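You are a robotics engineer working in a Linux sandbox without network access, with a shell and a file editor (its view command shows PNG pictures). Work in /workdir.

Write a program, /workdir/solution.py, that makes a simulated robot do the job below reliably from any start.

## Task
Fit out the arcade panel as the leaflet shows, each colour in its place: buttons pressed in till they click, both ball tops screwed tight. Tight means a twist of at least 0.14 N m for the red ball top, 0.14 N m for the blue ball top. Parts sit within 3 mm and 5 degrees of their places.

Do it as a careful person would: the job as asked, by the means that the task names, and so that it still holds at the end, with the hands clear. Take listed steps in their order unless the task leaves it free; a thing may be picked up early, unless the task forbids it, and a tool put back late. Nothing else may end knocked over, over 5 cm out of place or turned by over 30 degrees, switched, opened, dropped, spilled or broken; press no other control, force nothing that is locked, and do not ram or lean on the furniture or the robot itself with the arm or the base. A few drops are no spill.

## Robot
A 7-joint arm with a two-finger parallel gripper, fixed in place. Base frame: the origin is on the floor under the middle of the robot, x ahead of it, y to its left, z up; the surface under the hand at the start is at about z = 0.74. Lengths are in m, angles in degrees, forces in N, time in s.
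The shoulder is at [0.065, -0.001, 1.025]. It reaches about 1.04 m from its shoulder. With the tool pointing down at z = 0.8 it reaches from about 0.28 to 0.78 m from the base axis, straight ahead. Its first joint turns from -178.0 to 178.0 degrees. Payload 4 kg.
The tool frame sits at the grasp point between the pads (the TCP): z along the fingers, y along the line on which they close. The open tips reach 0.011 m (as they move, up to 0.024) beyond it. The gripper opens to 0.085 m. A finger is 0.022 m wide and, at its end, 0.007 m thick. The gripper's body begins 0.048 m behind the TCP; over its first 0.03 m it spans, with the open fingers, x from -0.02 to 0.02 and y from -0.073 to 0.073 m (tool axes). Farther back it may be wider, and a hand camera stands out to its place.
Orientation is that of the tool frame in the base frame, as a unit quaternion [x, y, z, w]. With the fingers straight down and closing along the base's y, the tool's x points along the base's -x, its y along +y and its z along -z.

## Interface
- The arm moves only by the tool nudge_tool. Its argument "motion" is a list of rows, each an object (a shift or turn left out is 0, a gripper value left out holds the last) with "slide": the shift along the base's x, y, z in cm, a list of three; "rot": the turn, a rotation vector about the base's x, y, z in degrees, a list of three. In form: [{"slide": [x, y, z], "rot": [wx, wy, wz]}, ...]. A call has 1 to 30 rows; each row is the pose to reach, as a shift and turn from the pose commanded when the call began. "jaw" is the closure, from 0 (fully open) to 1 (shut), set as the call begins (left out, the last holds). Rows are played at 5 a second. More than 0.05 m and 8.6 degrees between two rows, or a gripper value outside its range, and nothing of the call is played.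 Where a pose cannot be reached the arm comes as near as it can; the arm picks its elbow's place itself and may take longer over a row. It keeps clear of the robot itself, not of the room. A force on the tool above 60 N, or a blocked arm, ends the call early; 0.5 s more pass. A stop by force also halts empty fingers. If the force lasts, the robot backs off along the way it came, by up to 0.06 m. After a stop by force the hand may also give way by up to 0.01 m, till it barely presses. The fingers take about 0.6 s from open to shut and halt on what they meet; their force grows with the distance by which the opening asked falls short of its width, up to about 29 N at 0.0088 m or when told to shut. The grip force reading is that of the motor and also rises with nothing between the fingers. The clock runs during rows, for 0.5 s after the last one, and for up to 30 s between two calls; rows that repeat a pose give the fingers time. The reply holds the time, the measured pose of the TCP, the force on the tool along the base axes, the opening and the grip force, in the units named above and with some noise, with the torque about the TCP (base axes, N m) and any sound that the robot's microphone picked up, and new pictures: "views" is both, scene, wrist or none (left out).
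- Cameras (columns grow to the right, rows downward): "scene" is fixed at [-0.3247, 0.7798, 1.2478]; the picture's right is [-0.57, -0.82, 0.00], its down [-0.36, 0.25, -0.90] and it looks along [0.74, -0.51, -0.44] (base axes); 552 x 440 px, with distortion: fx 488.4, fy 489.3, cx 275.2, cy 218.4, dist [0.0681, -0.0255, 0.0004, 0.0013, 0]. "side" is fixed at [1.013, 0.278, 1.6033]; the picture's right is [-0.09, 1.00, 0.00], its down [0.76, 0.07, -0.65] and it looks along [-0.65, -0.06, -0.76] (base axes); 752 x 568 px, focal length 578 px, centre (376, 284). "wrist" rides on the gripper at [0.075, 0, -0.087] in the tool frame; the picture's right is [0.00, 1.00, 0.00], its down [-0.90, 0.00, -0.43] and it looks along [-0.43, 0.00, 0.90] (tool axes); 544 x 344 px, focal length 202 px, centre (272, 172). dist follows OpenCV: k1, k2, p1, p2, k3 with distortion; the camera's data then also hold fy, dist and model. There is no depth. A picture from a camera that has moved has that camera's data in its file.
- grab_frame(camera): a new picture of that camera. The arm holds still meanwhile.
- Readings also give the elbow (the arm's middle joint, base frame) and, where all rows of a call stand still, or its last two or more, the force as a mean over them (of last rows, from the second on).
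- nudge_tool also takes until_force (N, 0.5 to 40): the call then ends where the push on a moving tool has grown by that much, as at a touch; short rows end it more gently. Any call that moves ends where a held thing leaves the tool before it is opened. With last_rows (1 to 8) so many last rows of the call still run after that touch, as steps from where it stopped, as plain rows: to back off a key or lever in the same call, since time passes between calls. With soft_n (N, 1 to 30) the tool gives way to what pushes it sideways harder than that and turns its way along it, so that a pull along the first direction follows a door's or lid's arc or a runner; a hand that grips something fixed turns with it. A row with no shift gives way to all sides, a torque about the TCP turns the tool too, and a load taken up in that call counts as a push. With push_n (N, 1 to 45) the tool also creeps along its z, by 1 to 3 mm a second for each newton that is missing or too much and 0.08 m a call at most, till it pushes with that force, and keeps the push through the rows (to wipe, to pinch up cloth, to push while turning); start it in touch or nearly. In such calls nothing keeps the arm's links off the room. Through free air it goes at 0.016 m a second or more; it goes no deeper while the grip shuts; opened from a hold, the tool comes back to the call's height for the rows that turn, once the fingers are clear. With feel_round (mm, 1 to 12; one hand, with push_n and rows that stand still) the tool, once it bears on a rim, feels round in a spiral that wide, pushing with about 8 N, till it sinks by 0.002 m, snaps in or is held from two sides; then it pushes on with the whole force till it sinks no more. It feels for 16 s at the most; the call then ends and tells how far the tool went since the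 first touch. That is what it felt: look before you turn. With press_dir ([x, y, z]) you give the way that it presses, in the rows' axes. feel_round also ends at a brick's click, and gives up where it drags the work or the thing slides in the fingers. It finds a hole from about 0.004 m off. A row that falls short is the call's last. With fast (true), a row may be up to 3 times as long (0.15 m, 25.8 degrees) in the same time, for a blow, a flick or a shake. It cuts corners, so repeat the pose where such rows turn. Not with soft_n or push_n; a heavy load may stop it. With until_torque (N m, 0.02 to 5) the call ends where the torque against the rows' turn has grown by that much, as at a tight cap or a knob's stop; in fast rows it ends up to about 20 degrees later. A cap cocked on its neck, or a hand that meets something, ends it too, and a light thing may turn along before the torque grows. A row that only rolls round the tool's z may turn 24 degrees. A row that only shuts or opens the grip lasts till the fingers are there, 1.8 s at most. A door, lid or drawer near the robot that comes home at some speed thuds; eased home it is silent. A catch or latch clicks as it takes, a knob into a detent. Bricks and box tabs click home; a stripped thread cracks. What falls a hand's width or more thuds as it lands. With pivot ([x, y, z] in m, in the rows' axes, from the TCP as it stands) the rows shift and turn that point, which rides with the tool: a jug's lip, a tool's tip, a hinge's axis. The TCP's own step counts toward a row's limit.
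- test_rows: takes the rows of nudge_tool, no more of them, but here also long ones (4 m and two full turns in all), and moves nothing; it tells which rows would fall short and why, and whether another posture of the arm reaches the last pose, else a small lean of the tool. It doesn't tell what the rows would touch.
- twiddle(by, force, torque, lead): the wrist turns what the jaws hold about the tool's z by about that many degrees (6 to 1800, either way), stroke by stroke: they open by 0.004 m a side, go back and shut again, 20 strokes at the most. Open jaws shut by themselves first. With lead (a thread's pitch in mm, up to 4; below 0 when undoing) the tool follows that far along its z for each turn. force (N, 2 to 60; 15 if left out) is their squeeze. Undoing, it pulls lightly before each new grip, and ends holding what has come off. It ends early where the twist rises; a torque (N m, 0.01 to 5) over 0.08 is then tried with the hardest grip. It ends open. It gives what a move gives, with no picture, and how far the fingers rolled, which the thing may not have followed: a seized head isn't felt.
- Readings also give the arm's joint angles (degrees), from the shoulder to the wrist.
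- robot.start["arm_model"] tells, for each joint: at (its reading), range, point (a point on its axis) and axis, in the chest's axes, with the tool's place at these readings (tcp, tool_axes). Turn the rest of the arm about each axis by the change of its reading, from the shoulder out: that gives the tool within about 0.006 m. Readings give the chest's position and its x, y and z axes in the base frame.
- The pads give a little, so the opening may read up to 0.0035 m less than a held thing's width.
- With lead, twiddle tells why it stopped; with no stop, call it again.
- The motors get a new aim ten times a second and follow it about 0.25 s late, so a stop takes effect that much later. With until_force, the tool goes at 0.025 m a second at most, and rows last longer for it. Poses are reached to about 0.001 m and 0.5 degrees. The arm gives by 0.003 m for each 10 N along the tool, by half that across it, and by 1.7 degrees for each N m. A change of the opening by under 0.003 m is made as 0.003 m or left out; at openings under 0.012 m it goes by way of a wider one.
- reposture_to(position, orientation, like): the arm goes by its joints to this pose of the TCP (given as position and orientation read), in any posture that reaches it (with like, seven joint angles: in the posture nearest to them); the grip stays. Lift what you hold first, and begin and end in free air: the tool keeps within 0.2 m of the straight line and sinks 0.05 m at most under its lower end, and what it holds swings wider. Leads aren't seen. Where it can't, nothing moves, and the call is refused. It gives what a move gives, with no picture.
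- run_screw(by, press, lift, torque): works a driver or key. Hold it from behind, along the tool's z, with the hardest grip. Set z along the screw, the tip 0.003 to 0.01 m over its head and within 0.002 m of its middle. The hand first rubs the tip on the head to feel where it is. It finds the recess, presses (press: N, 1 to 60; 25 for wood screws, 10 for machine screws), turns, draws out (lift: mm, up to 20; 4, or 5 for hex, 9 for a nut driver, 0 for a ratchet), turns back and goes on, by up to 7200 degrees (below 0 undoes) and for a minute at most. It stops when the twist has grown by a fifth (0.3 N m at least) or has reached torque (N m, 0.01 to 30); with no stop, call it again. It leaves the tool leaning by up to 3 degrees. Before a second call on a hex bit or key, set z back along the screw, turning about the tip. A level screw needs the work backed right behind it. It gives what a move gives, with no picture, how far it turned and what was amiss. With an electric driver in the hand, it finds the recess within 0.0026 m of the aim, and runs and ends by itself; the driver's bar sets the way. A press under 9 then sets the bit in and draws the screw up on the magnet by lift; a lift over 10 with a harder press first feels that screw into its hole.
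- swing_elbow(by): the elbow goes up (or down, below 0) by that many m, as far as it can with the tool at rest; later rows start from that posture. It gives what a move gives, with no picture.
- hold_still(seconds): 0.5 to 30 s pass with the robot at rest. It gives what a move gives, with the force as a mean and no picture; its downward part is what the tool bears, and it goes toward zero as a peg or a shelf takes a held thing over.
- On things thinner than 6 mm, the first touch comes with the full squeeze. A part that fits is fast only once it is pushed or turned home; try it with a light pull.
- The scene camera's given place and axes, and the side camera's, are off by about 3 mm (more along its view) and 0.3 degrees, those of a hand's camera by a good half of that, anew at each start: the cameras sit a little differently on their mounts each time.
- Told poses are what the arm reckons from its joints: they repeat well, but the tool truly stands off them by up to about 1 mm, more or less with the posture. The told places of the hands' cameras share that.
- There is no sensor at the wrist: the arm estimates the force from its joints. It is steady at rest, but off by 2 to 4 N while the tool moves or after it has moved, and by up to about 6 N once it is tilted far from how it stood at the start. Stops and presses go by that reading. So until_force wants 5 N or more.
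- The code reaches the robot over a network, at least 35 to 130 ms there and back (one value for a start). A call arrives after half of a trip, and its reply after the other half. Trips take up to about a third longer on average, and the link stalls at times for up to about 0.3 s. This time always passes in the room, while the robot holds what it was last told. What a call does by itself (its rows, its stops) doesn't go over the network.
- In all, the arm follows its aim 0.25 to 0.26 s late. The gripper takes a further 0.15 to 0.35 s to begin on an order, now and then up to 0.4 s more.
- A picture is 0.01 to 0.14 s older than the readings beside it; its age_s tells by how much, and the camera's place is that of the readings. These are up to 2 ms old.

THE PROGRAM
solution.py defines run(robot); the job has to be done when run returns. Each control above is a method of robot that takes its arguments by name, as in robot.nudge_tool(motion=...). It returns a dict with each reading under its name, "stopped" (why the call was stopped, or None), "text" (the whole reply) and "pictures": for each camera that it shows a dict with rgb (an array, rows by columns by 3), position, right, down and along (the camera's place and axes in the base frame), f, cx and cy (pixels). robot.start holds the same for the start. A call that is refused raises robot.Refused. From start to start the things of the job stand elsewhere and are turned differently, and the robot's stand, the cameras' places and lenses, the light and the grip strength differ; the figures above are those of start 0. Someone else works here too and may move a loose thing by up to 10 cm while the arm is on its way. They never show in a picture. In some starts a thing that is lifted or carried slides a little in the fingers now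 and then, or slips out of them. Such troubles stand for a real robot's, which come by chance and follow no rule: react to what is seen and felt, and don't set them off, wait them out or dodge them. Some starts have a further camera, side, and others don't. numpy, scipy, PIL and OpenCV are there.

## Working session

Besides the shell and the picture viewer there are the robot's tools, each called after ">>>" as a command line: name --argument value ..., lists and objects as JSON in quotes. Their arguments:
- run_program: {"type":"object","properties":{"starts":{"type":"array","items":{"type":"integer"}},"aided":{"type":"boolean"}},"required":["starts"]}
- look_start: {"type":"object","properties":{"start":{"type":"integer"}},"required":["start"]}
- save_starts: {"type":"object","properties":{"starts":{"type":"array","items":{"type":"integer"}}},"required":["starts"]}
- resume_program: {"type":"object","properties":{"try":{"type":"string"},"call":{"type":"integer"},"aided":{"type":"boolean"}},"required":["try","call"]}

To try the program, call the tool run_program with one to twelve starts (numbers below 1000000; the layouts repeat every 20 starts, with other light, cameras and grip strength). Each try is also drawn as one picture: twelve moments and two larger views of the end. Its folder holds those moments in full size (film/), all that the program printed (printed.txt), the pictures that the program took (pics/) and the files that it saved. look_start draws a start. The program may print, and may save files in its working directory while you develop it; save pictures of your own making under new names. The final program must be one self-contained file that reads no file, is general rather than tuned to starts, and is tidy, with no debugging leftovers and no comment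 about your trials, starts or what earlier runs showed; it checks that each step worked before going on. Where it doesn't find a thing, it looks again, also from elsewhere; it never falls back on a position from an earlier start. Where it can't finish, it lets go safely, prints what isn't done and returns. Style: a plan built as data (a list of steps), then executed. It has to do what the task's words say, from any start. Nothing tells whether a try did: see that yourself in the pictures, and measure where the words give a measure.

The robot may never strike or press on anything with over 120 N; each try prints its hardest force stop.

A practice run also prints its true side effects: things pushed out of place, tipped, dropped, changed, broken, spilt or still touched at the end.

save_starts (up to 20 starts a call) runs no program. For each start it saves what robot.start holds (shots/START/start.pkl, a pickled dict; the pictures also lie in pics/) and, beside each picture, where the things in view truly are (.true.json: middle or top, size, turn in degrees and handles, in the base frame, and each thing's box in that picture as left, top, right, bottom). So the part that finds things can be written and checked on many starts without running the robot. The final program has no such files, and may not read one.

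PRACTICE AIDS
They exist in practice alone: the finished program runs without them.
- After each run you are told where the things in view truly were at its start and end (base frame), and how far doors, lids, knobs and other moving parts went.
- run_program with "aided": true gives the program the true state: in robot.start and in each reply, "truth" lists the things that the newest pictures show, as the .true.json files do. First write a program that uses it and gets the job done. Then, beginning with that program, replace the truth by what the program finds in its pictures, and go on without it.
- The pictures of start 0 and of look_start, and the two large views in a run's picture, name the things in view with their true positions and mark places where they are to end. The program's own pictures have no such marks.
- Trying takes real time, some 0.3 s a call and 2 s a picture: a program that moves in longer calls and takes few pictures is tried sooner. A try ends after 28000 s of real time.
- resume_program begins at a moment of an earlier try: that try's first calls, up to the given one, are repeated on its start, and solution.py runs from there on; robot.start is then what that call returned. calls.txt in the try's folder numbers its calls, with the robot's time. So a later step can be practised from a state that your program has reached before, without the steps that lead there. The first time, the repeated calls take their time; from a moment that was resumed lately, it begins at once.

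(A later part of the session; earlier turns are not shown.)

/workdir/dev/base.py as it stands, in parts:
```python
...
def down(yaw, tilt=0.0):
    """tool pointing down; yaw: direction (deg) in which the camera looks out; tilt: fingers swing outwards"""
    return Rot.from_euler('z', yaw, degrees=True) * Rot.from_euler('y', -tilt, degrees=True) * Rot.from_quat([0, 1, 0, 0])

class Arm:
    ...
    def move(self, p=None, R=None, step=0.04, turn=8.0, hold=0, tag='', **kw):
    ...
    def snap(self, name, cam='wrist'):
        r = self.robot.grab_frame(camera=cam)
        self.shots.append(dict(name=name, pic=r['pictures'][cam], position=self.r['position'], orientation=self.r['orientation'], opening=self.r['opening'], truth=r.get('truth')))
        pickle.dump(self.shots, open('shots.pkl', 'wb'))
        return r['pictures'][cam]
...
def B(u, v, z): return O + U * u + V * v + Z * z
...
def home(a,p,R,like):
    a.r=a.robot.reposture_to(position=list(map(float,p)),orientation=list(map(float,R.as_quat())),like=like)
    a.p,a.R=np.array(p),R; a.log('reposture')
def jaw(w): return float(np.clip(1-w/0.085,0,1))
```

View /workdir/pics/m1.png

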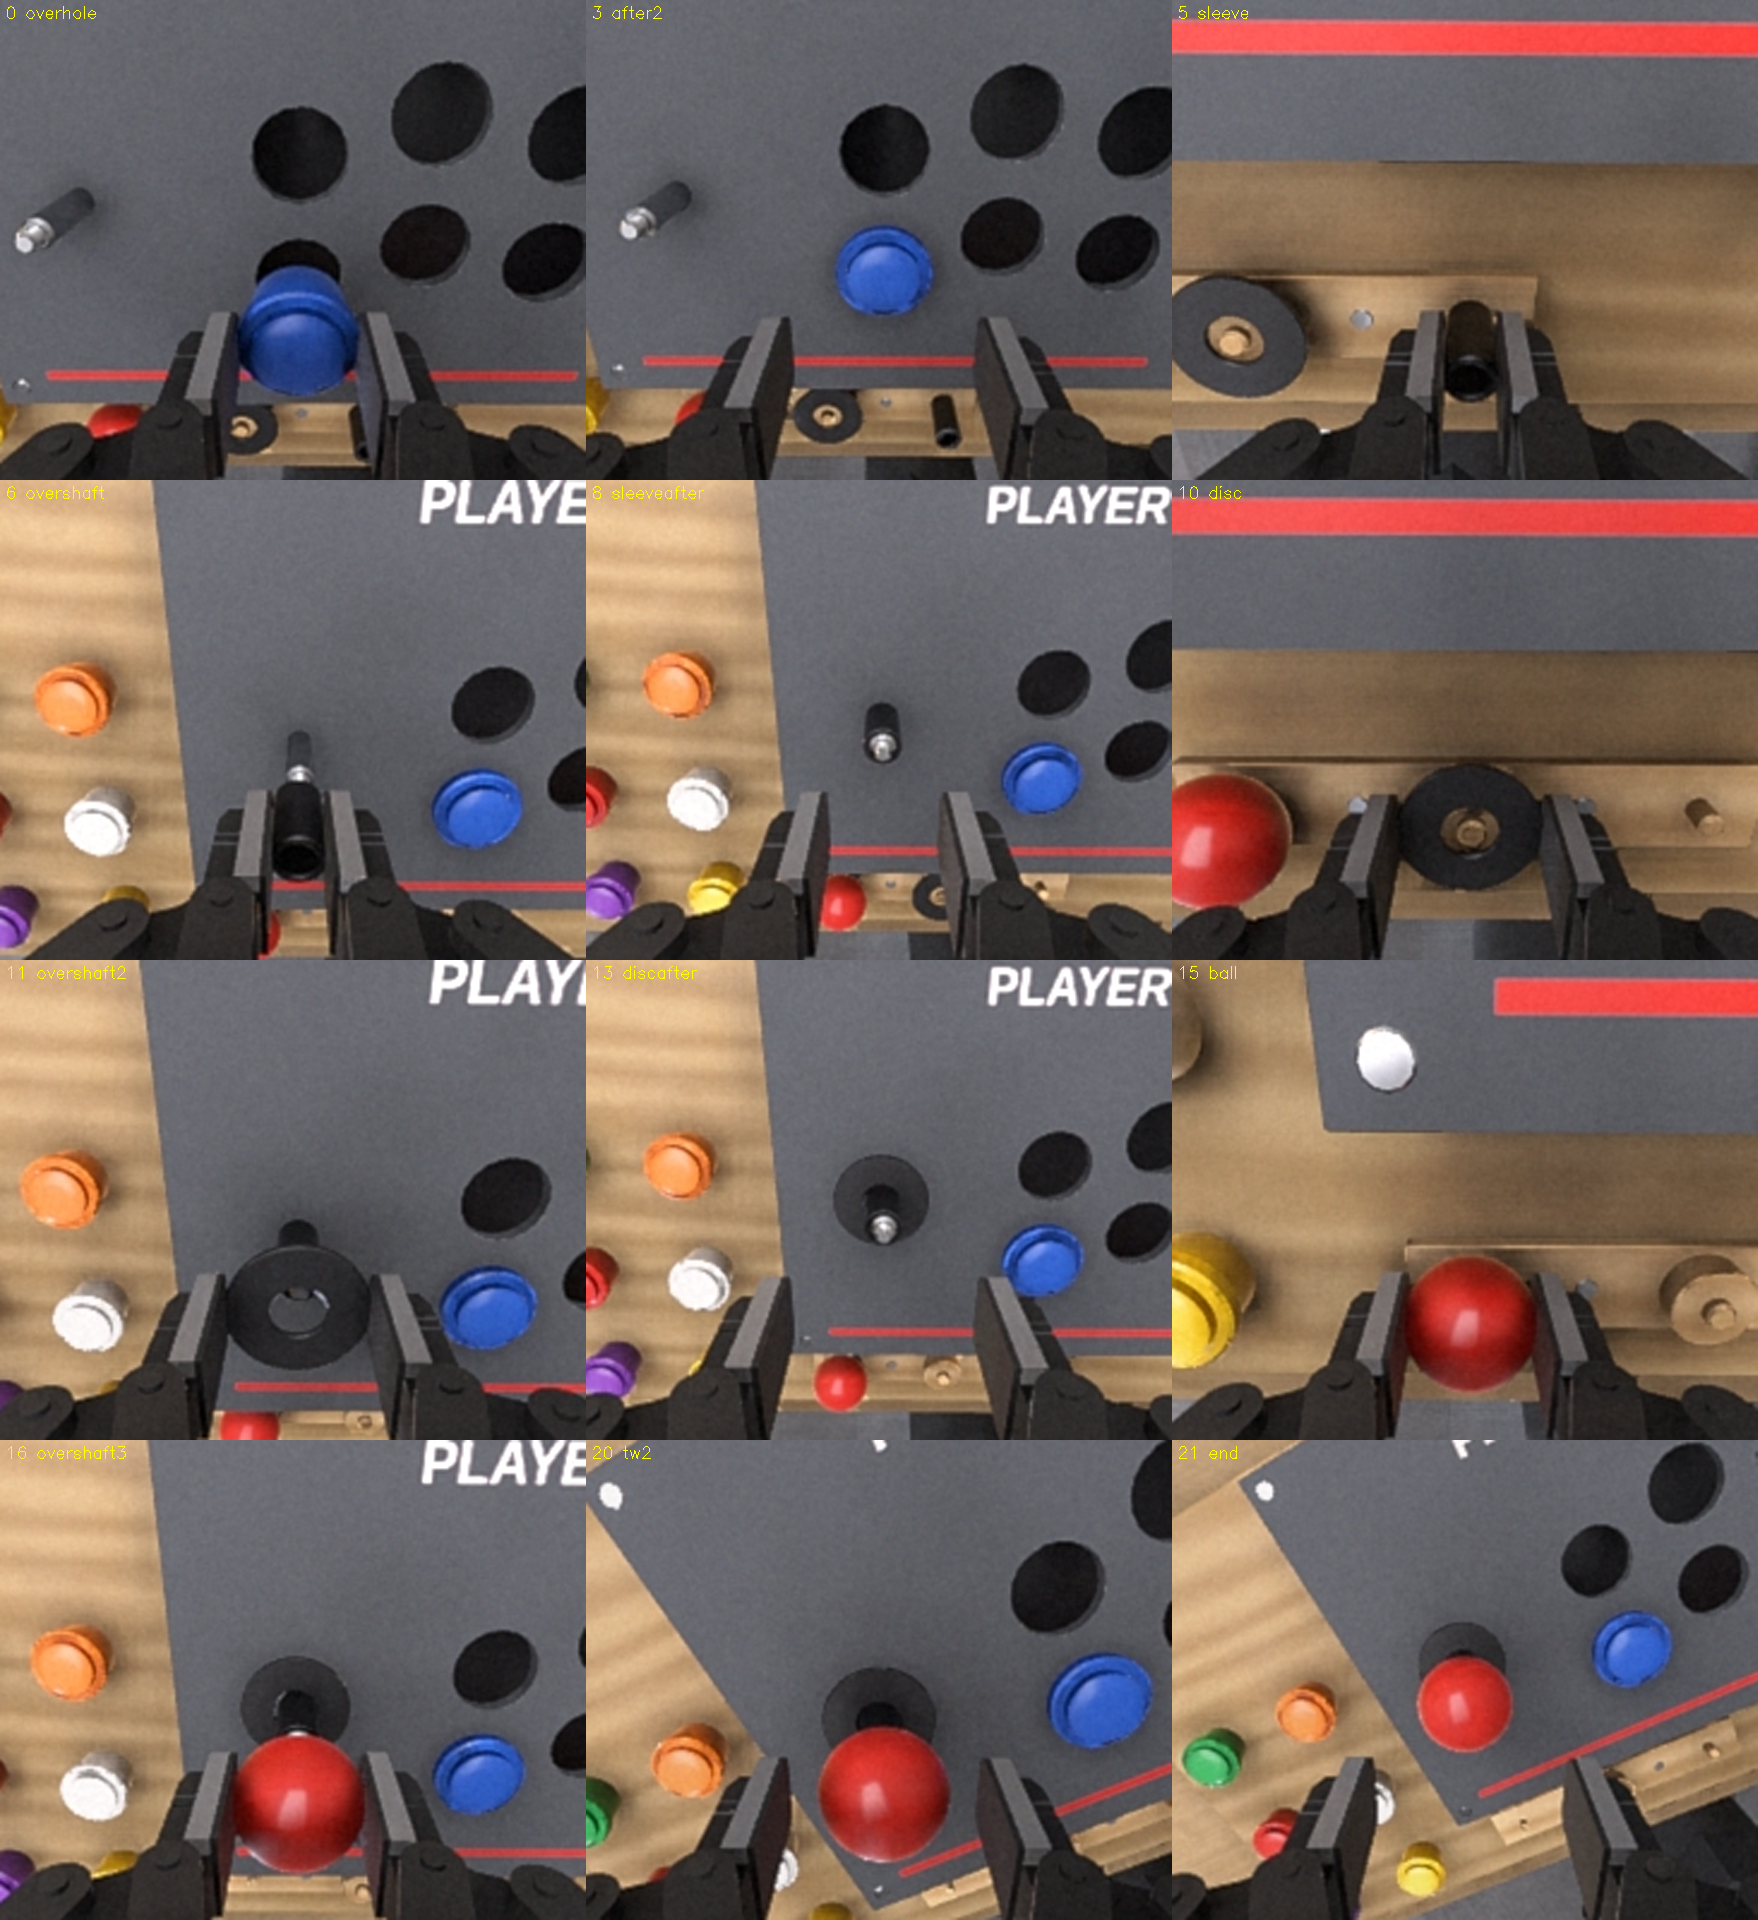

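```bash
cd /workdir && cat > dev/e6.py <<'E'
def Pn(u,v,z): return B(-0.0002+u/1000,0.1553+v/1000,0.827+z/1000)
def Bd(u,v,z): return B(-0.0002+u/1000,v/1000,0.757+z/1000)
def run(robot):
    a = Arm(robot); a.log=lambda tag: None
    t0=time.time()
    home(a,Pn(0,-50,220),down(-135),[45,25,0,75,0,80,0])
    def at(name,p,y,tilt=0,**kw):
        a.move(p,down(y,tilt),hold=1,**kw); a.snap(name); print(name,a.r['time'],round(time.time()-t0),a.r['stopped'],a.r['joint angles'])
    at('over',Pn(0,-50,220),-135)
    at('leaf',Pn(0,0,260),-135,-45)
    at('right',Pn(300,-80,170),-135)
    at('cal0',Pn(120,-30,90),-135)
    at('cal1',Pn(100,-10,90),-225)
    at('cal2',Pn(-60,-30,90),-180)
    at('cal3',Pn(-90,-10,90),-90)
    at('cal4',Pn(-60,-10,90),-45)
    at('left',Pn(-300,-80,170),-135)
    at('white',Bd(-300,71,105),-45,jaw=jaw(0.05))
    a.move(Bd(-300,0,150))
    at('ball',Bd(-221,-10,90),-135)
    at('sleeve',Bd(-89,-10,90),-135,jaw=jaw(0.035))
    a.move(Bd(-89,0,160),jaw=1.0)
    a.move(Pn(0,-45,60)); a.move(Pn(0,-45,35)); a.move(Pn(0,-45,14),step=0.001,until_force=5); print('touch',a.r['position'][2]-0.827,a.r['contact_force'])
    a.move(Pn(0,-45,60),hold=1); a.snap('closed')
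E
cat dev/base.py dev/e6.py > solution.py
```

```text
(no output)
```

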